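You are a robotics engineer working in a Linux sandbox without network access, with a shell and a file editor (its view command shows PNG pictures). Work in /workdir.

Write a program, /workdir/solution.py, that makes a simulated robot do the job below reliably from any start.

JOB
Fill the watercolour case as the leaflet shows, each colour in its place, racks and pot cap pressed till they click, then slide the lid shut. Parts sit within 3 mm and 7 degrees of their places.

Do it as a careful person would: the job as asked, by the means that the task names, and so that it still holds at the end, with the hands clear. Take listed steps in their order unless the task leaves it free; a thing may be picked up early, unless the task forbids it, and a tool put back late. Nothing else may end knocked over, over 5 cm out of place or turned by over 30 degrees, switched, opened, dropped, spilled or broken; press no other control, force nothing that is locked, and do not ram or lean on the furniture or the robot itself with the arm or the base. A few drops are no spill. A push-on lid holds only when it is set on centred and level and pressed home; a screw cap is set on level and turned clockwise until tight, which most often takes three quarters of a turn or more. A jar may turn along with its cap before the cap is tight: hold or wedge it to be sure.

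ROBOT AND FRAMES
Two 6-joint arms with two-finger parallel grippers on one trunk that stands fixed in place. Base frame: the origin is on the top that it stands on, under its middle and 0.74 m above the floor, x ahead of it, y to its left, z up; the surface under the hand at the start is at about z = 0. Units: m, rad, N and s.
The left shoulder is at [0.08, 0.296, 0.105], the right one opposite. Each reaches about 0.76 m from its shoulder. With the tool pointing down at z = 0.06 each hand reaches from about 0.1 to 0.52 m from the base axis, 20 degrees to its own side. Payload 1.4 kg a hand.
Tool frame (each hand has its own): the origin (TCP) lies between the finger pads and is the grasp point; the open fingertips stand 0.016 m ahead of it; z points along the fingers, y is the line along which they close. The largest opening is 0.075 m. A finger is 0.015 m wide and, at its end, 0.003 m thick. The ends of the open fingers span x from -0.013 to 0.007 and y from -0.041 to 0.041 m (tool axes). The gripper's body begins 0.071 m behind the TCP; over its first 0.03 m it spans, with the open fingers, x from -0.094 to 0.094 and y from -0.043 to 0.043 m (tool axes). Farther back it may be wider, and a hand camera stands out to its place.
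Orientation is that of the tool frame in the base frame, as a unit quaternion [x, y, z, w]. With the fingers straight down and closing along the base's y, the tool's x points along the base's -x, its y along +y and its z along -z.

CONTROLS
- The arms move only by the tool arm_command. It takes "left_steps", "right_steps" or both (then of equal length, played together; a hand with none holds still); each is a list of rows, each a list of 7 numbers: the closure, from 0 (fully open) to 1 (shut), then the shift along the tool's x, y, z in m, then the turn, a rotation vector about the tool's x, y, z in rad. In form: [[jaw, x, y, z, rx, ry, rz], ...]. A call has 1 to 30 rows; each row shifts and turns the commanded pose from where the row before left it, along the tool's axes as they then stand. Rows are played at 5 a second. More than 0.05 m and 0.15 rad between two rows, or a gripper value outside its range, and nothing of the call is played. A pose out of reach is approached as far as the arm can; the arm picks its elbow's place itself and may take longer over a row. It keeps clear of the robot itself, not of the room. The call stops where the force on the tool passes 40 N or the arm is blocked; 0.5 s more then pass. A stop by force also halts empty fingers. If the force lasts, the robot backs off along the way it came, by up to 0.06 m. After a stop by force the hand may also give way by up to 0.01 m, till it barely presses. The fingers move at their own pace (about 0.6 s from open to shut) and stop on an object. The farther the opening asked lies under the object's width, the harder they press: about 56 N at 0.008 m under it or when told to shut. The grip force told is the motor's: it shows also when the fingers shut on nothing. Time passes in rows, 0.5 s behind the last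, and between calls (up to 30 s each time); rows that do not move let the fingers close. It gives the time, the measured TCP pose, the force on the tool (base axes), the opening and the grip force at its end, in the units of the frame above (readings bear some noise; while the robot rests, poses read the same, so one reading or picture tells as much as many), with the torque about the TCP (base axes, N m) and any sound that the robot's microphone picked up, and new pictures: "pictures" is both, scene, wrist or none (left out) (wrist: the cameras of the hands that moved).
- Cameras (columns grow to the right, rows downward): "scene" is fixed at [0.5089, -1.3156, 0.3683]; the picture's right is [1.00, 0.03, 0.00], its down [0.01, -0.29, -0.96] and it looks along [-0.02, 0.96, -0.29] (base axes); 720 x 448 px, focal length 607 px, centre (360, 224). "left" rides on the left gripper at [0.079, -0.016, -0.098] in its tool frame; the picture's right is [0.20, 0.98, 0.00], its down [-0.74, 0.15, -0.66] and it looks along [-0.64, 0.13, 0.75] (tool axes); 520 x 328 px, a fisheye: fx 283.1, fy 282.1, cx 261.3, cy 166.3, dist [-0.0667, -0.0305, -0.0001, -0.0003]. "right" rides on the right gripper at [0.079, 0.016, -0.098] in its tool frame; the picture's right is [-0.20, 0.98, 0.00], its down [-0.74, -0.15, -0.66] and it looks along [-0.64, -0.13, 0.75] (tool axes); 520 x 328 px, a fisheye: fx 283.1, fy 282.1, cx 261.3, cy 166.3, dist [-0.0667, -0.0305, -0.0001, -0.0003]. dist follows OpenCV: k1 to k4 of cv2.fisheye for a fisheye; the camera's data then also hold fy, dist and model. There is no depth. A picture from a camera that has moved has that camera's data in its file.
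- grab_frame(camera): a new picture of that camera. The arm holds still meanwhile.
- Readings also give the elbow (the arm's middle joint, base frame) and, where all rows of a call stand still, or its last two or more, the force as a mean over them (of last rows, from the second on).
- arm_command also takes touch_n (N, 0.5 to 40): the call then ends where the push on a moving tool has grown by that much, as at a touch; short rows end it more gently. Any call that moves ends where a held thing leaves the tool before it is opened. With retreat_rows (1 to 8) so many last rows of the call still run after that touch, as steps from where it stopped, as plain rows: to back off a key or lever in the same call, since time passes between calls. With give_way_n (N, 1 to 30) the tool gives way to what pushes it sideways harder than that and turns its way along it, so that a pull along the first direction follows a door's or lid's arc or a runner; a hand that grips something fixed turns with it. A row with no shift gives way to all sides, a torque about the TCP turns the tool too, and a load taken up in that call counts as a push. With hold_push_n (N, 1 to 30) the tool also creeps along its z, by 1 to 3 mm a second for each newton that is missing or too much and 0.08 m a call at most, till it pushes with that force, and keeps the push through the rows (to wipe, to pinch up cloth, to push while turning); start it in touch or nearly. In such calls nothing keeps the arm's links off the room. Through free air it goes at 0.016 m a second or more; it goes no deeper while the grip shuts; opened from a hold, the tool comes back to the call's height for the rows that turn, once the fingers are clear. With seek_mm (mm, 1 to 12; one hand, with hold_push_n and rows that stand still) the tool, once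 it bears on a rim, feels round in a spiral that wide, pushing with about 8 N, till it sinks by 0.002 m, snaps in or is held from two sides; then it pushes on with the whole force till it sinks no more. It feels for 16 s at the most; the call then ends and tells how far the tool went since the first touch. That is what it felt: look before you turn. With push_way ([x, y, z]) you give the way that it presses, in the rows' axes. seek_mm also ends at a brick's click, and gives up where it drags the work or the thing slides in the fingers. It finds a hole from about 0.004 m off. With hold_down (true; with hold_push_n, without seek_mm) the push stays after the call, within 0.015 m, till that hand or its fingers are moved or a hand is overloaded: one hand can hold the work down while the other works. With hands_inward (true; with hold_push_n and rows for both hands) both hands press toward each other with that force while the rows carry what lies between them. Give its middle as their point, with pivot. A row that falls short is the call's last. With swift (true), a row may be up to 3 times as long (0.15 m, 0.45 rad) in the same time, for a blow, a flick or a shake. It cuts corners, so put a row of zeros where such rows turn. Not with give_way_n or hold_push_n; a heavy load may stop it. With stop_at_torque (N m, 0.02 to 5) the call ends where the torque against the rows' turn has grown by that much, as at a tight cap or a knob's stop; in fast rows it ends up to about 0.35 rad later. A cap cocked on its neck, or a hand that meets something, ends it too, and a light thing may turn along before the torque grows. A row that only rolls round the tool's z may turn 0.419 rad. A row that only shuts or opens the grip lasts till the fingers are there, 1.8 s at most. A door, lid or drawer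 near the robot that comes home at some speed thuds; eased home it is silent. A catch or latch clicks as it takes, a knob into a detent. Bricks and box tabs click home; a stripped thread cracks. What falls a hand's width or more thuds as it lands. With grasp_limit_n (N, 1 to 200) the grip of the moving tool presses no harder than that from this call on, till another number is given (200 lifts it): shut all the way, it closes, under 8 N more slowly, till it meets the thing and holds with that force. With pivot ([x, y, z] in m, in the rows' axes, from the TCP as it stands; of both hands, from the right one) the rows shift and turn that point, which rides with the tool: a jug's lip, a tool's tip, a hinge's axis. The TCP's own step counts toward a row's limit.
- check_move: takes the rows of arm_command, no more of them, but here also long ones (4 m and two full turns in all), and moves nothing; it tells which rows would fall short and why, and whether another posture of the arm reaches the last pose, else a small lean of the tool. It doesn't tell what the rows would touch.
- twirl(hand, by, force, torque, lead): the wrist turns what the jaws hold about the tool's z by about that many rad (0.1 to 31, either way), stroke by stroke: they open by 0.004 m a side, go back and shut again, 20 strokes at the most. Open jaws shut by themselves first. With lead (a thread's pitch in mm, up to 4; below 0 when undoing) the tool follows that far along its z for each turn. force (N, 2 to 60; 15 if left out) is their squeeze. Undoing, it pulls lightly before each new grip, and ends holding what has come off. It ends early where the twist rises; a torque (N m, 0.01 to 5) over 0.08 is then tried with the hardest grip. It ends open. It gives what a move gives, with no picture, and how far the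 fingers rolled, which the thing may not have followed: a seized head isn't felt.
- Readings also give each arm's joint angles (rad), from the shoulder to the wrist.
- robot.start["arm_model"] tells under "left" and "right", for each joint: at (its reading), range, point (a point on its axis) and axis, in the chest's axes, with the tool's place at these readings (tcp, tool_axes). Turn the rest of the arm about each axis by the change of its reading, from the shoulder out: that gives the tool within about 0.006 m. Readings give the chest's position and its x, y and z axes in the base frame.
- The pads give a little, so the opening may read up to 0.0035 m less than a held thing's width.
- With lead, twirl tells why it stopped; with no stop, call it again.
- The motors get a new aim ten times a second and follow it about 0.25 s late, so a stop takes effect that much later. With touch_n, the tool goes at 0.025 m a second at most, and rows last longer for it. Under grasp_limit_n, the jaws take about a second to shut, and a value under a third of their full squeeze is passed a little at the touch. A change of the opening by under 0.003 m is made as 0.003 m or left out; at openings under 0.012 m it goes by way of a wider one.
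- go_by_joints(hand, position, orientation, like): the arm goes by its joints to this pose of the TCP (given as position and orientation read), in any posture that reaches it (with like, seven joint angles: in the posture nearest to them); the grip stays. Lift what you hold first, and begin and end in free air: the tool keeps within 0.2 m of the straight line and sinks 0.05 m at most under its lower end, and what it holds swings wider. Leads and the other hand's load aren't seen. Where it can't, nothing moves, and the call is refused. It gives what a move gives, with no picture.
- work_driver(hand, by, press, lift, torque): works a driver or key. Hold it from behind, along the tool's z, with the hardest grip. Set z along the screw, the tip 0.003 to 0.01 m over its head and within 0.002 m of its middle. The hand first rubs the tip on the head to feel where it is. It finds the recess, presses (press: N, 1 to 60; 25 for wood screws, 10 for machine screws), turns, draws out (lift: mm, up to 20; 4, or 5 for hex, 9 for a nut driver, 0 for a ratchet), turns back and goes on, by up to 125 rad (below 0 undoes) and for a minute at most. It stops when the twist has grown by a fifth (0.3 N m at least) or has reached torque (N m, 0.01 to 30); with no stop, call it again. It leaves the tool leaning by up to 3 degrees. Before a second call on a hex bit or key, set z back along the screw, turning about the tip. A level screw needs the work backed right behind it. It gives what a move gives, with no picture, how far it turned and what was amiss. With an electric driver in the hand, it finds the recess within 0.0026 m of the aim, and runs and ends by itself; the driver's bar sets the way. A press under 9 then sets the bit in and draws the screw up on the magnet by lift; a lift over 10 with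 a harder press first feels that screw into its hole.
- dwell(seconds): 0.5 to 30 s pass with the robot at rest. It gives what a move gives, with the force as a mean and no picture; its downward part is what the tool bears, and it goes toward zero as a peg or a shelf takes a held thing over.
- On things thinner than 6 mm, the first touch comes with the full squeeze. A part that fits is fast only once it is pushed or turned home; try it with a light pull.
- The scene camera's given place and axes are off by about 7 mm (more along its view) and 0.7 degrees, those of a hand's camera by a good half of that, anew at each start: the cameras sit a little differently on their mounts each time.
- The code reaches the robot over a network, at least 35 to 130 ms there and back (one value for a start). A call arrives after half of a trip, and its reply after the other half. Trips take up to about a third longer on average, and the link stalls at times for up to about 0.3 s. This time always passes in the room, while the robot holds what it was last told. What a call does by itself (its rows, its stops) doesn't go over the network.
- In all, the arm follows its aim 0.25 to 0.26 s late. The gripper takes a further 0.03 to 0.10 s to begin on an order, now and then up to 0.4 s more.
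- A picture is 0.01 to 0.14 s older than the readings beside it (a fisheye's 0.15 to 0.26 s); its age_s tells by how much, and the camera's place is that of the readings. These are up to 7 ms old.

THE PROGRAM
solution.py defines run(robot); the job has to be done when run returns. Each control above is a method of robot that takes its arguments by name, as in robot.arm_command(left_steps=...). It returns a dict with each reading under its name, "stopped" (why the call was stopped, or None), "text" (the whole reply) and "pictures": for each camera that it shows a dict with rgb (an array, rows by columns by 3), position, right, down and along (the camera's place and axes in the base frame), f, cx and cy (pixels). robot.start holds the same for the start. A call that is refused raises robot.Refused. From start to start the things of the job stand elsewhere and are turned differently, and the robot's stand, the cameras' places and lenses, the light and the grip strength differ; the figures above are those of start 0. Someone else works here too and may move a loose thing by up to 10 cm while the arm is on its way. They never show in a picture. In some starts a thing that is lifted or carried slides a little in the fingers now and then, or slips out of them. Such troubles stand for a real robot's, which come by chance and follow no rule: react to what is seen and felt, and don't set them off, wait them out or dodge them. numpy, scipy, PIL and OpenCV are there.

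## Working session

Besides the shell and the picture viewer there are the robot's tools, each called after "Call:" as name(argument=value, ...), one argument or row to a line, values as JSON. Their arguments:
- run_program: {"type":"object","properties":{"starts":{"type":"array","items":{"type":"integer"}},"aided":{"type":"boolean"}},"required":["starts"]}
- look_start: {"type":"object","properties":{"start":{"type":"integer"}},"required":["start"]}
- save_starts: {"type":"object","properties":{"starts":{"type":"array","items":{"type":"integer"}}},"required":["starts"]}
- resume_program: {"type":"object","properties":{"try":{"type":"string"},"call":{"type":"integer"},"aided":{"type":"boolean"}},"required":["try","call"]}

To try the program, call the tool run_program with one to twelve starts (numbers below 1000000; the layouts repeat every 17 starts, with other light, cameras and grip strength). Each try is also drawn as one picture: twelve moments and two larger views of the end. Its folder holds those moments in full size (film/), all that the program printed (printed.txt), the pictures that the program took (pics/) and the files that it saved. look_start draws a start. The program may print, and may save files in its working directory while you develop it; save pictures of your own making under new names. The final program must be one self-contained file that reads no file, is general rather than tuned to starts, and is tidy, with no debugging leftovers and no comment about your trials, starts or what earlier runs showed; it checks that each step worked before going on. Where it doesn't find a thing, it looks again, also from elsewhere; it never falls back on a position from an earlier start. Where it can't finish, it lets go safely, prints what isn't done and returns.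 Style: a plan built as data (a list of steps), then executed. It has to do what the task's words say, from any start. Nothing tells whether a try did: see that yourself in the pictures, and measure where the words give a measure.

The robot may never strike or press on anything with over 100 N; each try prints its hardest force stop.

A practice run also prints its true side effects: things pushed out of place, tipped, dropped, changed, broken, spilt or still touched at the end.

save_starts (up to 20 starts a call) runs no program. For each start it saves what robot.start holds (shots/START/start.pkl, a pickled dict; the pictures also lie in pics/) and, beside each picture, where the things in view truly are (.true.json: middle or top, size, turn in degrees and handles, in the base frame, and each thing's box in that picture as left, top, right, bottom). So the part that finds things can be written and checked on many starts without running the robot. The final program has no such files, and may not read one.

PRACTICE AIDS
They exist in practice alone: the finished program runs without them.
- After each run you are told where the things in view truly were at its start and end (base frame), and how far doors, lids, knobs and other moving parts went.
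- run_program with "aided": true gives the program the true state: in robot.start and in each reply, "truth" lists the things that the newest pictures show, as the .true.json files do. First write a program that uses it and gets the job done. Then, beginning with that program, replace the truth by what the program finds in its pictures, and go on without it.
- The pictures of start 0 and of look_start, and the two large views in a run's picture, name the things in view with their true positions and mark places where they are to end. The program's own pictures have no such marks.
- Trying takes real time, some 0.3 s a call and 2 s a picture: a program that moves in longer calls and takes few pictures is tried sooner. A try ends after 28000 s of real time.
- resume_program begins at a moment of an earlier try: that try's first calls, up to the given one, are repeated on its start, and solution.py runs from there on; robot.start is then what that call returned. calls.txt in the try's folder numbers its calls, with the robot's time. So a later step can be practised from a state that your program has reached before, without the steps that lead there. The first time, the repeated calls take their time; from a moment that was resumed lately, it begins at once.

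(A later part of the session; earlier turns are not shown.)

```bash
cd /workdir && cat src/j_slides.py src/i_find.py
```

```text
# ---------------------------------------------------------------- dragging with a fingertip

SLANTS = np.array([rot_y(-pitch) @ rot_x(side) @ DOWN @ rot_z(roll) for pitch, side, roll in zip(*combinations(
    np.array([-60, -45, -30, -15, 0, 15, 30, 40, 50, 56, 62]) * DEG, np.array([0, -20, 20]) * DEG,
    np.array([0, -45, 45, -90, 90, -110, 110]) * DEG))])


def fingertip(tools):
    """The point of the shut fingers that touches first, in the tool frame."""
    corners = np.vstack([TIP + (0, side, 0) for side in (0.002, -0.002)])
    weights = np.exp(-(tools[..., 2, :3] @ corners.T) / 0.002)
    return weights @ corners / weights.sum(-1, keepdims=True)


@dataclass
class Drag:
    arm: Arm
    part: Part
    tool: np.ndarray        # as the fingertip touches
    way: np.ndarray
    gain: float


def dragged(part, points, ways):
    """Where a thing gets to when points of it are drawn along ways: it trails behind them."""
    levers = (points - part.middle)[..., :2]
    askew = wrap(heading(ways) - heading(levers))
    rate = norm(levers) / (norm(levers) ** 2 + (0.6 * norm(part.kind.half[:2])) ** 2)
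    turn = askew - 2 * np.arctan(np.tan(askew / 2) * np.exp(-rate * norm(ways)))
    return pose(points + ways) @ rot_z(turn) @ pose(-points) @ part.T


def remoteness(room, arms, kind, poses):
    """About how hard a part is to take at each pose: too far, askew out there or by the robot's foot."""
    middles, costs = apply(poses, kind.middle), []
    for arm in arms:
        out = (middles - arm.root)[..., :2]
        askew = np.sin(yaw_of(poses) - heading(out)) * (not kind.round)
        costs.append((np.maximum(norm(out) - 0.4, 0) / 0.15) ** 2 + 3 * ramp(norm(out), 0.5, 0.68) * askew ** 2)
    near = [box_distance((middles - arm.root)[..., :2], -FOOT[:2], FOOT[:2]) for arm in room.arms] + [norm(middles[..., :2]) - 0.06]
    return np.min(costs, 0) + 3 * ramp(np.min(near, 0), 0.1, 0)


def gains_at(room, part, poses, cost_of, boxes):
    """What is gained by drawing a thing to each of some poses, which lie in rows along the ways that lead to them."""
    gaps = room.plan_gap(np.concatenate([[part.T], poses.reshape(-1, 4, 4)]), part.kind.rim[:len(part.kind.rim) // 2:2], boxes)
    free = np.cumprod(gaps[1:].reshape(poses.shape[:-2]) > min(gaps[0] - 0.001, 0.004), -1) > 0
    room_gained = np.minimum(gaps[1:], 0.025).reshape(free.shape) - min(gaps[0], 0.025)
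    return np.where(free, cost_of(part.T) - cost_of(poses) + 12 * room_gained, -np.inf)


def fan(count):
    """Level ways in all directions, in so many steps each."""
    return apply(rot_z(np.arange(24) * np.pi / 12), np.outer(np.arange(1, count + 1), (0.012, 0, 0)))


def board_path(room, board, cost_of):
    """The straight, free way for a board that lowers the cost of its pose most; None if there is little to gain."""
    ways, boxes = fan(13), [(thing.T, *thing.kind.boxes[0]) for thing in (room.case, *room.boards) if thing is not board]
    gains = gains_at(room, board, pose(ways) @ board.T, cost_of, boxes) - 12 * norm(ways)
    best = np.unravel_index(gains.argmax(), gains.shape)
    return slide(board.T, pose(ways[best]) @ board.T) if gains[best] > 0.5 else None


def best_drag(room, arms, part, cost_of):
    """The drag of a part that lowers the cost of its pose most; None if there is none."""
    kind, underside = part.kind, apply(part.T, part.kind.corners)[:, 2].min()
    in_the_way = [(T, low, high) for T, low, high in room.boxes([part]) if T[2, 3] + MM * high[2] > underside + 0.002
                  and box_distance(apply(inv(T) @ part.T, kind.surface)[:, :2], MM * np.array(low[:2]), MM * np.array(high[:2])).min() > 0]
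    spots = np.c_[(*combinations(*(around(max(half - 0.015, 0), 0.04) for half in kind.half[:2]), kind.middle[2] + kind.half[2]),)]
    points, ways = apply(part.T, spots), fan(8)
    gains = gains_at(room, part, dragged(part, points[:, None, None], ways), cost_of, in_the_way)
    gains -= 2 * norm(ways) + 3 * norm(spots[:, None, None, :2])
    boxes = room.boxes([part]) + [(part.T, *box) for box in kind.boxes[1:]]

    @cache
    def touches(arm, spot):
        tools = rot_z(heading(points[spot] - arm.root)) @ SLANTS
        tools = pose(points[spot]) @ tools @ pose(-fingertip(tools))
        costs = tool_costs(room, arm, shift(z=0.003) @ tools, 0, boxes)
        return tools[np.isfinite(costs)], costs[np.isfinite(costs)]

    best = None
    for index in zip(*np.unravel_index(np.argsort(-gains, None), gains.shape)):
        if gains[index] < max(0.3, best.gain + 0.2 if best else 0):
            break
        for arm in arms:
            tools, costs = touches(arm, index[0])
            if len(tools):
                ends = pose(ways[index[1:]] * np.array([[0.5], [1]]) + 0.003 * UP)[:, None] @ tools
                costs = 0.1 * (costs + tool_costs(room, arm, ends, 0, boxes).max(0))
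                if gains[index] - costs.min() > (best.gain if best else 0):
                    best = Drag(arm, part, tools[costs.argmin()], ways[index[1:]], gains[index] - costs.min())
    return best


# ---------------------------------------------------------------- making room for the lid

CASE_RIM = loop(rectangle(CASE_LENGTH, CASE_WIDTH, 0), ANY, 12)[:, :3]
LID_SHUT = shift(MM * (LID[0] - INNER_LENGTH), 0, MM * GROOVE[0])
LID_CORNER = MM * np.array([-LID[0], LID[1], 0])


def lid_at(x, y=LID[1], z=0.0, yaw=0.0, roll=0.0, pitch=0.0):
    """The lid in the case's frame, by the leading corner on the warm side: mm, from the grooves' floor, and degrees."""
    return shift(MM * x, MM * y, MM * (GROOVE[0] + z)) @ rot_z(yaw * DEG) @ rot_y(pitch * DEG) @ rot_x(-roll * DEG) @ pose(-LID_CORNER)


def entry_costs(arm, poses):
    """How awkward it is to slide the lid in with the case at each pose; best is straight away from the arm's base."""
    out = (apply(poses, lid_at(CASE_LENGTH)[:3, 3]) - arm.root)[..., :2]
    askew = np.abs(wrap(heading(-out) - yaw_of(poses)))
    return np.interp(askew / DEG, (10, 35, 60, 90, 180), (0, 1.5, 4, 6, 7)) + ((norm(out) - 0.27) / 0.12) ** 2


def lid_fits(room, arm, case, spare):
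    """Whether an arm can take the lid half way into the case at a pose with one grasp, and home with another."""
    grasps = [grasp for grasp in GRASPS["lid"] if not grasp.cost]
    lids = case @ np.array([lid_at(x) for x in (CASE_LENGTH + 15, 0, -INNER_LENGTH - 10)])
    if room.plan_gap(lids[:1], CASE_RIM, [])[0] < 0.008 + 0.015 * spare:
        return False
    tools = (lids[:, None] @ LID_KIND.symmetry)[:, :, None] @ np.array([grasp.T for grasp in grasps])
    costs = tool_costs(room, arm, tools, 0.03, [])
    return np.min(costs[0] + costs[1] + [grasp.fitting for grasp in grasps]) < 4 - spare and costs[2].min() < 2.4 - 0.6 * spare


def slide(*poses):
    """Level poses in small steps through some others."""
    path = [poses[0]]
    for a, b in zip(poses, poses[1:]):
        step = between(a, b)
        path += [nudge(a, share * step) for share in np.linspace(0, 1, 2 + int(norm(step[:3]) / 0.012 + abs(step[5]) / 0.09))[1:]]


def case_path(room, cost_of, suits):
    """A free way for the case to the suitable place that costs least, the way included; None if there is no better one."""
    boxes = [(thing.T, *thing.kind.boxes[0]) for thing in room.boards + room.parts if thing.seat is None and not room.case.covers(thing)]
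    start = inv(room.bench) @ room.case.T
    x, y, yaws = start[0, 3] + around(0.39, 0.015), start[1, 3] + around(0.6, 0.015), yaw_of(start) + np.arange(48) * 7.5 * DEG
    places = room.bench @ flat(*combinations(x, y, yaws))
    grid = np.arange(len(places)).reshape(len(x), len(y), len(yaws))
    first, gaps = grid[len(x) // 2, len(y) // 2, 0], room.plan_gap(places, CASE_RIM, boxes)
    free = gaps > min(gaps[first] - 0.002, 0.005)
    pairs = [(grid[:-1], grid[1:]), (grid[:, :-1], grid[:, 1:]), (grid, np.roll(grid, 1, 2))]
    a, b = np.hstack([np.reshape(pair, (2, -1)) for pair in pairs])
    a, b = a[free[a] & free[b]], b[free[a] & free[b]]
    lengths = 0.045 * (1 + ramp(np.minimum(gaps[a], gaps[b]), 0.02, 0))
    efforts, before = dijkstra(csr_matrix((lengths, (a, b)), (grid.size,) * 2), False, first, True)
    goals = np.flatnonzero(np.isfinite(efforts) & ((gaps > 0.012) | (efforts == 0)))
    costs = cost_of(places[goals]) + efforts[goals] + 1.5 * (goals != first)
    goal = next((goal for spare in (1, 0) for goal in goals[np.argsort(costs)] if suits(places[goal], spare * (goal != first))), None)
    if goal is None or goal == first:
        return None
    note("case goal", "%.1f" % cost_of(places[[goal]])[0], between(room.bench, places[goal]))
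    nodes, corners = [goal], [goal]
    while nodes[-1] != first:
        nodes.append(before[nodes[-1]])
    for k, node in enumerate(nodes[2:], 2):
        if room.plan_gap(slide(places[corners[-1]], places[node]), CASE_RIM, boxes).min() < min(gaps[nodes].min(), 0.012) - 0.001:
            corners.append(nodes[k - 1])
    return slide(*places[[first] + corners[::-1]])


# ---------------------------------------------------------------- finding the parts

VIEW_NOISE = np.diag([0.001, 0.001, 0.0004, 0.004, 0.004, 0.01]) ** 2
PLAN_HEIGHTS = MM * np.array([11, 15.5, 22, 30])


def top_tone(view, kind, T):
    """The tone of the middle of a part's upper face, on the scale of the ground round it; None if hidden."""
    top = np.abs(T[2, :3]) > 0.7
    spots = np.c_[(*combinations(*([np.sign(T[2, k])] if top[k] else np.linspace(-0.55, 0.55, 5) for k in range(3))),)]
    middle = kind.middle - (0.02, 0, 0) * np.array(kind is BRUSH_KIND)
    face = view.project(apply(T, middle + spots * kind.half))
    ground = view.project(apply(T, middle) * (1, 1, 0) + ring(38, 0, ANY)[:, :3])
    face, ground = (sample(view.tone, pixels)[view.sees(pixels)] for pixels in (face, ground))
    return TABLE_TONE * np.median(face, 0) / np.median(ground.max(1)) if len(face) > 8 < len(ground) else None


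def depth_noise(view, kind, T):
    """One picture tells a small part's distance only roughly."""
    ray = np.r_[unit(apply(T, kind.middle) - view.eye), 0, 0, 0]
    return np.outer(ray, ray) * (0.00003 / kind.half.max()) ** 2


def examine(kind, T, views, spread, wire=None, noise=VIEW_NOISE, **options):
    """A part as fitted near T in several views, scored by how well they bear it out."""
    doubt, scores, weights, tones = np.diag(np.square(spread)), [], [], []
    for view in views:
        error = noise + depth_noise(view, kind, T) * (wire is not None)
        found = fit(view, wire or kind.wire, T, doubt + error, (9, 6, 4, 2.5), paint_at(view, kind, T), **options)
        share = found.count / len((wire or kind.wire)(apply(inv(T), view.eye), T[2, :3]))
        if share < 0.3:
            continue
        scores.append(found.score)
        weights.append(share ** 2 * (0.05 + worth(view, apply(T, kind.middle))))
        tones.append(top_tone(view, kind, found.T))
        if found.score > 0.3:
            T = nudge(T, doubt @ np.linalg.solve(doubt + error, between(T, found.T)))
            doubt = np.linalg.inv(np.linalg.inv(doubt) + np.linalg.solve(np.eye(6) + found.info @ error, found.info))
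    tones = [tone for tone in tones if tone is not None]
    return Part(kind, T, np.dot(scores, weights) / (sum(weights) + 0.02), np.median(tones, 0) if tones else None)


def best_views(views, kind, T, count=3):
    corners = apply(T, np.vstack([kind.corners[:8], kind.middle]))
    worths = [worth(view, corners).mean() * view.sees(view.project(corners)).mean() ** 2 for view in views]
    return [views[k] for k in np.argsort(worths)[::-1][:count] if worths[k] > 0.15 * max(worths)]


def resting_part(room, kind, T, views):
    """The part that lies at about the level pose T, flat or leaning on an edge."""
    guesses = [room.settled(kind, T, grow) for grow in (0.002, -0.002)]
    views, parts = best_views(views, kind, guesses[0]), []
    for guess in guesses[:1 + (norm(between(*guesses)[3:]) > 0.05)]:
        spread = (0.003, 0.003, 0.0003, 0.008, 0.008, min(0.1, 0.003 / kind.half.max()))
        if kind is LID_KIND or norm(between(T, guess)[3:]) > 0.03:
            spread = np.maximum(spread, (0, 0, 0.0015, 0.04, 0.04, 0))
        parts.append(examine(kind, guess, views, spread))
    return parts[-1] if parts[-1].score > parts[0].score + 0.04 else parts[0]


def merit(room, part):
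    """A part's score, less for a wrong colour, as of a pan whose paint another one has."""
    if part.kind is LID_KIND:
        return part.score
    if part.tone is None:
        return part.score - 0.15
    strange = unlike(part.tone, TOP_TONES[part.kind.name])
    if part.kind is PAN_KIND and part.T[2, 2] > 0.7:
        part.paints = [part.tone]
        strange = match_paints(room.parts + [part])[1] - match_paints(room.parts)[1]
    return part.score - 0.02 * max(0, strange - 4)


def candidates(room, views, kind, rest, plan_at):
    """Level poses at which a part may lie one way up, the likeliest first."""
    if kind is BRUSH_KIND:
        return [T @ rot_z(end) @ shift(-MM * (BRUSH_BUTT + BRUSH_NECK) / 2) @ rest
                for T in red_streaks(views, room.bench) for end in HALF_TURN]
    wire = kind.wire(apply(inv(rest), 9 * UP), rest[2, :3])
    wire = np.c_[apply(rest, wire[:, :3]), wire[:, 3:6] @ rest[:3, :3].T]
    plan = plan_at(PLAN_HEIGHTS[np.abs(PLAN_HEIGHTS - np.median(wire[:, 2]) - MM * kind.propped).argmin()])
    standing = abs(rest[2, 2]) > 0.9
    return [level(T) @ rot_z(end) @ rest for T in plan.peaks(wire, 0 if kind.round and standing else np.pi)
            for end in HALF_TURN[:2 - standing]]


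def parts_in_case(room, kind, rest, views, plans):
    """The parts that may have fallen into the case and lie there about one way up."""
    parts = []
    for floor, plan_at in plans.items() if views else ():
        places = [T for T in candidates(room, views, kind, rest, plan_at) if room.case.covers(Part(kind, T)) and room.vacant(Part(kind, T))]
        for T in places[:5]:
            parts.append(examine(kind, shift(z=floor) @ T, views, (0.003, 0.003, 0.004, 0.25, 0.25, 0.15), hidden=room.behind_walls))
    return parts


def find_parts(room, views, points, case_views=()):
    """Add to the room's parts those missing ones that the views show among the points, or in the case."""
    hulls = [apply(room.case.T, CASE_KIND.corners), apply(room.leaflet, MM * leaflet_corners())]
    views = [view.without(hulls) for view in views]

    def plans(views, ground, points):
        return cache(lambda height: Mosaic(views, ground, points[:, :2].min(0), points[:, :2].max(0), height))

    def belief(part):
        """A part's merit, less if it lies in an unlikely way or where a close look has found none."""
        ups = np.abs(part.T[2, :3]) > 0.7
        unlikely = 0 if part.T[2, 2] > 0.7 or part.kind is BRUSH_KIND else 0.08 if ups[0] or part.kind.round else 0.15
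        misses = sum(kind is part.kind and norm(place - part.middle) < 0.012 for kind, place in room.phantoms)
        return merit(room, part) - unlikely - 0.07 * min(misses, 2)

    plan_at = plans(views, room.ground, points)
    floors = {z: plans(case_views, lambda points, soft, z=z: z + 0 * points[..., 0], hulls[0]) for z in MM * np.array([FLOOR + 1, 21, 28])}
    for kind in KINDS:
        found = []
        for rest in kind.rests if room.missing(kind) else ():
            places = [T for T in candidates(room, views, kind, rest, plan_at) if room.vacant(Part(kind, T))]
            found += [resting_part(room, kind, T, views) for T in places[:2 * room.missing(kind) + 8]]
            found += parts_in_case(room, kind, rest, case_views, floors)
            for part in sorted(found, key=belief, reverse=True):
                if room.missing(kind) and belief(part) > (0.45 if rest is kind.rests[-1] else 0.56) and room.vacant(part):
                    room.parts.append(part)
            if not room.missing(kind):
                break
    room.name_paints()
```

```bash
cd /workdir && cat src/g_room.py src/h_survey.py
```

```text
# ---------------------------------------------------------------- the room and ways through it

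WALL = 0.17
SLATS = [((13, y - 4, 0), (113, y + 4, 14)) for y in (75, -75)]
BRUSH_RESTS = [((-57, y - 3, 0), (-39, y + 3, 13.5)) for y in (55, -48)]
PRONGS = [((x - 2, y - 3, 0), (x + 2, y + 3, 20)) for x in (-55, -41) for y in (55, -48)]
FORKS = [((x - 3, -7.5, 0), (x + 3, 7.5, 34)) for x in (-110, 26.5)]
UPRIGHT, FOLDED, TUCKED = np.array([[0, -0.15, 1.7, 1.3, 0, 0], [0, -0.75, 2.15, 1.2, 0, 0], [0, -0.72, 1.2, 1.4, 0, 0]])
HEADROOM = 0.02


def posture(reach, height, tilt):
    """The angles that hold the tool so far out and up, tilted outward by so many degrees."""
    return inverse(0.105 * UP, shift(reach, 0, height) @ rot_y(-tilt * DEG) @ DOWN)


def moved(arm, q, way):
    """Angles near q that shift the tool by about a way."""
    J = jacobian(arm.root, q, forward(arm.root, q)[:3, 3]) * np.array([1, 1, 1, 0.15, 0.15, 0.15])[:, None]
    q = q + J.T @ np.linalg.solve(J @ J.T + 0.0005 * np.eye(6), np.r_[way, 0, 0, 0])
    return np.clip(q, JOINT_LOW + arm.bend(q) + 0.02, JOINT_HIGH + arm.bend(q) - 0.02)


class Room:
    """What is known to stand where, and how clear of it an arm stays."""

    def __init__(self, arms, bench):
        self.arms, self.bench = arms, bench
        self.leaflet, self.leaflet_doubt = bench, (0.035, 0.15)
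        self.wall = WALL - 0.02     # till the bench has been measured
        self.boards, self.case, self.parts = [], None, []
        self.mishaps = []       # the tool's poses at troubles, to be shunned
        self.phantoms = []      # the kinds and places of parts that a close look didn't find
        self.random = np.random.default_rng(0)

    def other(self, arm):
        return self.arms[1 - self.arms.index(arm)]

    def look(self, arm):
        return arm.look(np.vstack([MAST_BALLS, arm_balls(arm.root, arm.q)[0], self.other(arm).balls()]))

    def put_case(self, T):
        self.case.T = level(T)
        for part in self.parts:
            if part.seat is not None:
                part.T = self.case.T @ part.seat

    def missing(self, kind):
        return kind.count - sum(part.kind is kind for part in self.parts)

    def vacant(self, part):
        return not any(part.overlaps(other) for other in self.parts if other.kind is not LID_KIND)

    def name_paints(self):
        for pan, name in match_paints(self.parts)[0].items():
            pan.colour = name

    def behind_walls(self, points, eye):
        return behind(apply(inv(self.case.T), points), apply(inv(self.case.T), eye), CASE_WALLS[:4])

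    def ground(self, points, soft=0.001, grow=0.0):
        """The height of the table or board under points."""
        half = MM * np.array(BOARD_SIZE) + grow
        beside = [box_distance(apply(inv(board.T), points)[..., :2], -half, half) for board in self.boards]
        return MM * BOARD_HEIGHT * ramp(np.min(beside, 0), soft, -soft)

    def furniture(self):
        """The boards and the case as boxes: a pose, and a low and a high corner in mm."""
        if self.case is None:
            return [(self.bench, (-600, -750, 0), (0, 750, CASE_HEIGHT))]
        return ([(board.T, *board.kind.boxes[0]) for board in self.boards]
                + [(self.boards[1].T, *box) for box in SLATS + BRUSH_RESTS]
                + [(self.case.T, *box) for box in CASE_WALLS + FORKS])

    def boxes(self, skip=()):
        prongs = [(board.T, *box) for board in self.boards[1:] for box in PRONGS]
        return self.furniture() + prongs + [(part.T, *box) for part in self.parts if part not in skip for box in part.kind.boxes]

    def support(self, points, grow):
        """The height of what lies under points, loose parts aside, with each thing grown a little."""
        heights = np.zeros(len(points))
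        for T, low, high in self.furniture() + [(part.T, *part.kind.boxes[0]) for part in self.parts if part.seat is not None]:
            over = box_distance(apply(inv(T), points)[:, :2], MM * np.array(low[:2]), MM * np.array(high[:2])) < grow
            heights[over] = np.maximum(heights[over], T[2, 3] + MM * high[2])
        return heights

    def settled(self, kind, T, grow=0.0):
        """The pose in which a part comes to rest if let down from the level pose T."""
        points = apply(T, kind.surface)
        points = points[points[:, 2] < points[:, 2].min() + 0.0008]
        support = self.support(points, grow)
        middle, slope = apply(T, kind.middle), np.zeros(2)
        for step in (0.07, 0.012, 0.002):
            slopes = slope + step * np.c_[(*combinations(around(6, 1), around(6, 1)),)]
            lifts = (support - points[:, 2] - slopes @ (points - middle)[:, :2].T).max(1)
            best = (lifts + 0.0005 * norm(slopes)).argmin()
            slope = slopes[best]
        return pose(middle + lifts[best] * UP) @ rot((slope[1], -slope[0], 0)) @ pose(-middle) @ T

    def low_gap(self, balls, boxes):
        """The gap between balls and the table with these boxes on it, as far as it is small."""
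        gaps = balls[..., 2] - balls[..., 3]
        low = gaps < MM * CASE_HEIGHT + 2 * HEADROOM
        near, least = balls[low], gaps[low]
        for T, *corners in boxes if len(near) else ():
            corners = MM * np.array(corners)
            centre, size = apply(T, corners.mean(0)), norm(corners[1] - corners[0]) / 2 + 2 * HEADROOM
            close = norm(near[:, :2] - centre[:2]) - near[:, 3] < size
            gap = box_distance(apply(inv(T), near[close, :3]), *corners) - near[close, 3]
            least[close] = np.minimum(least[close], gap)
        gaps[low] = least
        return gaps.min(-1)

    def plan_gap(self, poses, outline, boxes):
        """Seen from above, how far an outline at each pose stays from boxes, the robot, the leaflet and the table's edge."""
        depth, width = np.array(self.leaflet_doubt) / MM
        boxes = boxes + [(pose(arm.root), *upright(*FOOT / MM)) for arm in self.arms] + [(np.eye(4), *upright(70, 70, 0))]
        boxes.append((self.leaflet, (-depth, -LEAFLET_WIDTH - width, 0), (300, LEAFLET_WIDTH + width, 0)))
        gaps, size = np.full(len(poses), 2 * HEADROOM), norm(outline).max() + 2 * HEADROOM
        for T, low, high, sign in [(*box, 1) for box in boxes] + [(self.bench, (-570, -700), (WALL / MM, 700), -1)]:
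            def gap(points):
                return sign * box_distance(points[..., :2], MM * np.array(low[:2]), MM * np.array(high[:2]))
            near = (gaps > -0.03) & (gap(apply(inv(T), poses[:, :3, 3])) < size)
            gaps[near] = np.minimum(gaps[near], gap(apply(inv(T) @ poses[near], outline)).min(-1))
        return gaps

    def high_gap(self, balls):
        """The gap between balls and the leaflet, the wall and the camera mast."""
        x, y, z = np.moveaxis(apply(inv(self.leaflet), balls[..., :3]), -1, 0)
        (back, top), (depth, width) = MM * np.array(LEAFLET_TOP), self.leaflet_doubt
        leaflet = np.max([(z * back - x * top) / np.hypot(back, top) - depth, np.abs(y) - MM * LEAFLET_WIDTH - width, z - top - depth], 0)
        wall = self.wall - apply(inv(self.bench), balls[..., :3])[..., 0]
        return np.minimum((np.minimum(leaflet, wall) - balls[..., 3]).min(-1), ball_gap(balls, MAST_BALLS))

    def clearance(self, arm, q, gap, load=None, boxes=None, planning=False):
        """How clear of everything an arm is at each of the angles q, with load as balls in the tool frame."""
        upper, fore, tool = arm_balls(arm.root, q)
        balls = hand_balls(arm.side, gap) if load is None else np.vstack([load, hand_balls(arm.side, gap)])
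        hand = placed(tool, balls)
        whole = np.concatenate([hand[..., ::2, :], hand[..., -1:, :], fore, upper[..., 3:, :]], -2)
        other = self.other(arm)
        other = other.outline(self.parked(other) if planning else other.q)
        return np.min([self.low_gap(np.concatenate([hand, fore[..., -2:, :]], -2), self.boxes([arm.held]) if boxes is None else boxes),
                       self.high_gap(whole), ball_gap(whole, other) - 0.025,
                       2 * arm.self_gap(q, gap), 0.7 * arm.slack(q)], 0)

    def way_out(self, arm, q, length):
        """The shift of the tool, upward or aslant, that gets an arm clearest from some angles."""
        ways = length * unit(UP + np.vstack([0 * UP, *apply(rot_z(np.arange(8) * np.pi / 4), np.outer((0.5, 1.2), (1, 0, 0)))]))
        paths = np.array([np.linspace(q, moved(arm, q, way), 7) for way in ways])
        gaps = np.minimum(self.clearance(arm, paths, arm.gap, arm.load), np.linspace(0.004, 0.03, 7))
        return ways[(gaps.mean(1) + 0.008 * ways[:, 2] / length).argmax()]

    def route(self, arm, goal):
        """Angles that lead to goal with headroom, which is less only near the ends; short steps where it is small."""
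        start, random = arm.q, self.random
        gap = max(arm.gap, arm.opening)
        boxes = self.boxes([arm.held]) + [(self.bench, (-600, -750, 0), (0, 750, CASE_HEIGHT - 15))]    # the case may be anywhere

        def paced(vias):
            path = [start, *vias, goal]
            legs = [np.linspace(a, b, 3 + int(40 * np.abs(a - b) @ (0.7, 0.6, 0.5, 0.3, 0.3, 0.15))) for a, b in zip(path, path[1:])]
            q = np.vstack(legs)
            if arm.slack(q).min() < min(0.01, arm.slack(start)):
                return None
            gaps = self.clearance(arm, q, gap, arm.load, boxes)
            needed = [gaps[end] - 0.002 + 0.03 * np.abs(q - q[end]).max(1) for end in (0, -1)]
            if np.any(gaps < np.minimum(np.min(needed, 0), HEADROOM)):
                return None
            poses = forward(arm.root, q)
            steps = between(poses[:-1], poses[1:])
            lengths = np.max([norm(steps[:, :3]), 0.3 * norm(steps[:, 3:]), 0.3 * np.abs(np.diff(q, axis=0)).max(1)], 0)
            rows = np.r_[0, np.cumsum(lengths / np.clip(0.8 * gaps[1:], 0.01, 0.037))]
            return np.transpose([np.interp(np.linspace(0, rows[-1], int(rows[-1]) + 2)[1:], rows, angles) for angles in q.T])

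        def folded(q, like):
            return np.r_[q[0], like[1:5], q[5]]

        tries = [[]]
        for way in [height * UP for height in (0.02, 0.045, 0.08, 0.13)] + [self.way_out(arm, start, 0.05)]:
            a, b = moved(arm, start, way), moved(arm, goal, way)
            tries += [[a], [b], [a, b]]
        ends = [(start, goal), [moved(arm, q, self.way_out(arm, q, 0.06)) for q in (start, goal)]]
        for like in (posture(0.3, 0.17, 8), posture(0.17, 0.16, 5), FOLDED, TUCKED):
            for first, last in ends:
                a, b = folded(first, like), folded(last, like)
                tries += [[first, *vias, last] for vias in ([a], [b], [a, b])]
        for count in [1] * 30 + [2] * 120 + [3] * 60:
            yaws = np.sort(random.uniform(min(start[0], goal[0]) - 0.6, max(start[0], goal[0]) + 0.6, count))
            first, last = ends[random.integers(2)]
            tries.append([first, *(np.r_[yaw, random.choice([FOLDED, TUCKED, posture(random.uniform(0.16, 0.4), 0.17, 8)])[1:5],
                                         random.choice([start[5], goal[5], random.uniform(-2, 2)])]
                                   for yaw in yaws[::1 if goal[0] > start[0] else -1]), last])
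        for vias in tries:
            if (path := paced(vias)) is not None:
                return path
        raise Trouble(f"the {arm.name} arm has no free way")

    def travel(self, arm, goal, **options):
        arm.sync()
        arm.follow(self.route(arm, goal), **options)

    def parked(self, arm):
        """The angles that turn an arm away from the other one, folded over its base if there is little room."""
        yaws = np.outer(arm.side * np.array([1.5, 1.8, 2.1, 2.4, 1.1, 0.7, 0.3, 0, -0.4, -0.8]), np.eye(6)[0])
        goals = np.vstack([UPRIGHT + yaws[:5], TUCKED + yaws])
        return goals[np.argmax([min(self.high_gap(arm.outline(q)), 4 * HEADROOM) for q in goals])]


# ---------------------------------------------------------------- looking over the bench

VIEWPOINTS = np.array([posture(*place) + (yaw * DEG, 0, 0, 0, 0, roll * DEG)
                       for place in ((0.16, 0.16, 5), (0.28, 0.17, 8), (0.40, 0.17, 12), (0.48, 0.17, 27), (0.55, 0.15, 38))
                       for yaw in range(-140, 141, 10) for roll in (0, 80, -80)])


def scan(room, arm, points, least, gaps=None):
    """Take pictures until one more would show fewer than least points that need it."""
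    choices = VIEWPOINTS + room.random.uniform(-1, 1, VIEWPOINTS.shape) * (0.08, 0, 0, 0, 0.12, 0.15)
    choices = choices[room.clearance(arm, choices, FULL_GAP, arm.load) > HEADROOM]
    shown = []
    for arm.probe.T in forward(arm.root, choices) @ arm.mount:
        rays = arm.probe.eye - points
        shown.append(arm.probe.sees(arm.probe.project(points)) * ramp(norm(rays), 0.46, 0.38) * ramp(unit(rays)[:, 2], 0.55, 0.68))
    need, shown, chosen, views = np.ones(len(points)), np.array(shown), [], []
    while np.minimum(shown, need).sum(1).max() >= least:
        best = np.minimum(shown, need).sum(1).argmax()
        chosen.append(best)
        need, shown[best] = np.maximum(need - 0.75 * shown[best], 0), 0
    while chosen:
        chosen.sort(key=lambda k: np.abs((choices[k] - arm.q) * (2, 1, 1, 1, 1, 0.7)).max())
        arm.opening = gaps[len(views) % len(gaps)] if gaps else arm.opening
        try:
            way = room.route(arm, choices[chosen.pop(0)])
        except Trouble:
            continue
        arm.follow(way, still=2)
        views.append(room.look(arm))
    return views


def bench_points(room):
    """Points all over the part of the table where things may lie."""
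    x, y = combinations(np.arange(-0.54, 0.05, 0.03), np.arange(-0.51, 0.52, 0.03))
    points = apply(room.bench, np.c_[x, y, 0.01 + 0 * x])[(x < 0) | (np.abs(y) > 0.22)]
    reach = np.min([norm(points[:, :2] - arm.root[:2]) for arm in room.arms], 0)
    return points[(reach > 0.06) & (reach < 0.8) & (norm(points[:, :2]) > 0.07)]


def showing(views, point, least=0.0):
    """The views that show a point, the best first."""
    return sorted((view for view in views if worth(view, point) > least), key=lambda view: -worth(view, point))


def calibrate(room, views):
    """Work out the arms' errors and where the boards, the case and the leaflet stand."""
    calibration = Calibration(room.arms)
    room.boards = [Part(BOARD_KIND, room.bench @ place) for place in BOARD_PLACES]

    def refine(landmarks, *passes):
        for coarse in passes:
            for view in views:
                view.arm.locate(view)
                for landmark in landmarks:
                    calibration.sight(view, landmark, coarse)
            calibration.solve(5)
        for view in views:
            view.arm.locate(view)
            view.arm.mask(view)

    for arm in room.arms:
        own = [view for view in views if view.arm is arm]
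        if own:
            arm.gain = grey_gain(np.vstack([view.rgb for view in own]), np.vstack([~view.blocked for view in own]))
        for view in own[:6]:
            arm.locate(view)
            calibration.sight(view, None)
            calibration.solve(1)
    refine([])
    near, far = sorted(room.boards, key=lambda board: -sum(worth(view, board.middle) for view in views))
    case = Part(CASE_KIND, room.bench @ shift(-0.25))
    for thing, reach, turn in ((near, 0.1, 5), (case, 0.25, 90), (far, 0.12, 5)):
        thing.T = find_box(views, room.bench, thing.kind, thing.T, reach, turn)
        if thing.T is None:
            raise Trouble(f"the {thing.kind.name} was not found")
        calibration.add(thing, (0.04, 0.04, 0.1) if thing is near else (0.02, 0.02, 0.1))
        refine(calibration.landmarks, True, True)
    room.case = case
    case.T = calibration.guesses[1] = open_end(case.T, views)
    refine(calibration.landmarks, False, False)
    T = find_leaflet(views, room.bench)
    if T is not None:
        room.leaflet, room.leaflet_doubt = T, (0.005, 0.005)
        room.bench, room.wall = T @ shift(y=(inv(T) @ room.bench)[1, 3]), WALL


def open_end(T, views):
    """Of a pose of the case and the same turned end for end, the one that fits the pictures."""
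    def agreement(T):
        fits = [fit(view, case_wire, T, (0.003,) * 3 + (0.01,) * 3) for view in showing(views, T[:3, 3])[:5]]
        return sum(found.score * found.count for found in fits)
    return max(T, T @ rot_z(np.pi), key=agreement)


def relocate(room, thing, views):
    """The pose of the case or of a board that may have been moved."""
    kind = thing.kind
    T = find_box(views, room.bench, kind, thing.T, *(0.2, 90) if kind is CASE_KIND else (0.1, 25))
    if T is None:
        raise Trouble(f"the {kind.name} was not found")
    for wire, doubt, reaches in ((kind.outline, 0.01, (24, 14, 8, 5)), (kind.wire, 0.003, (6, 4, 2.5))):
        for view in showing(views, T[:3, 3])[:4][::-1]:
            found = fit(view, wire, T, (doubt, doubt, 0.002, 0.01, 0.01, 6 * doubt), reaches)
            note("relocate %.2f n %d" % (found.score, found.count), between(T, found.T))
            if found.score > 0.4:
                T = level(found.T)
        if kind is CASE_KIND and wire is kind.outline:
            T = open_end(T, views)
    return T
```

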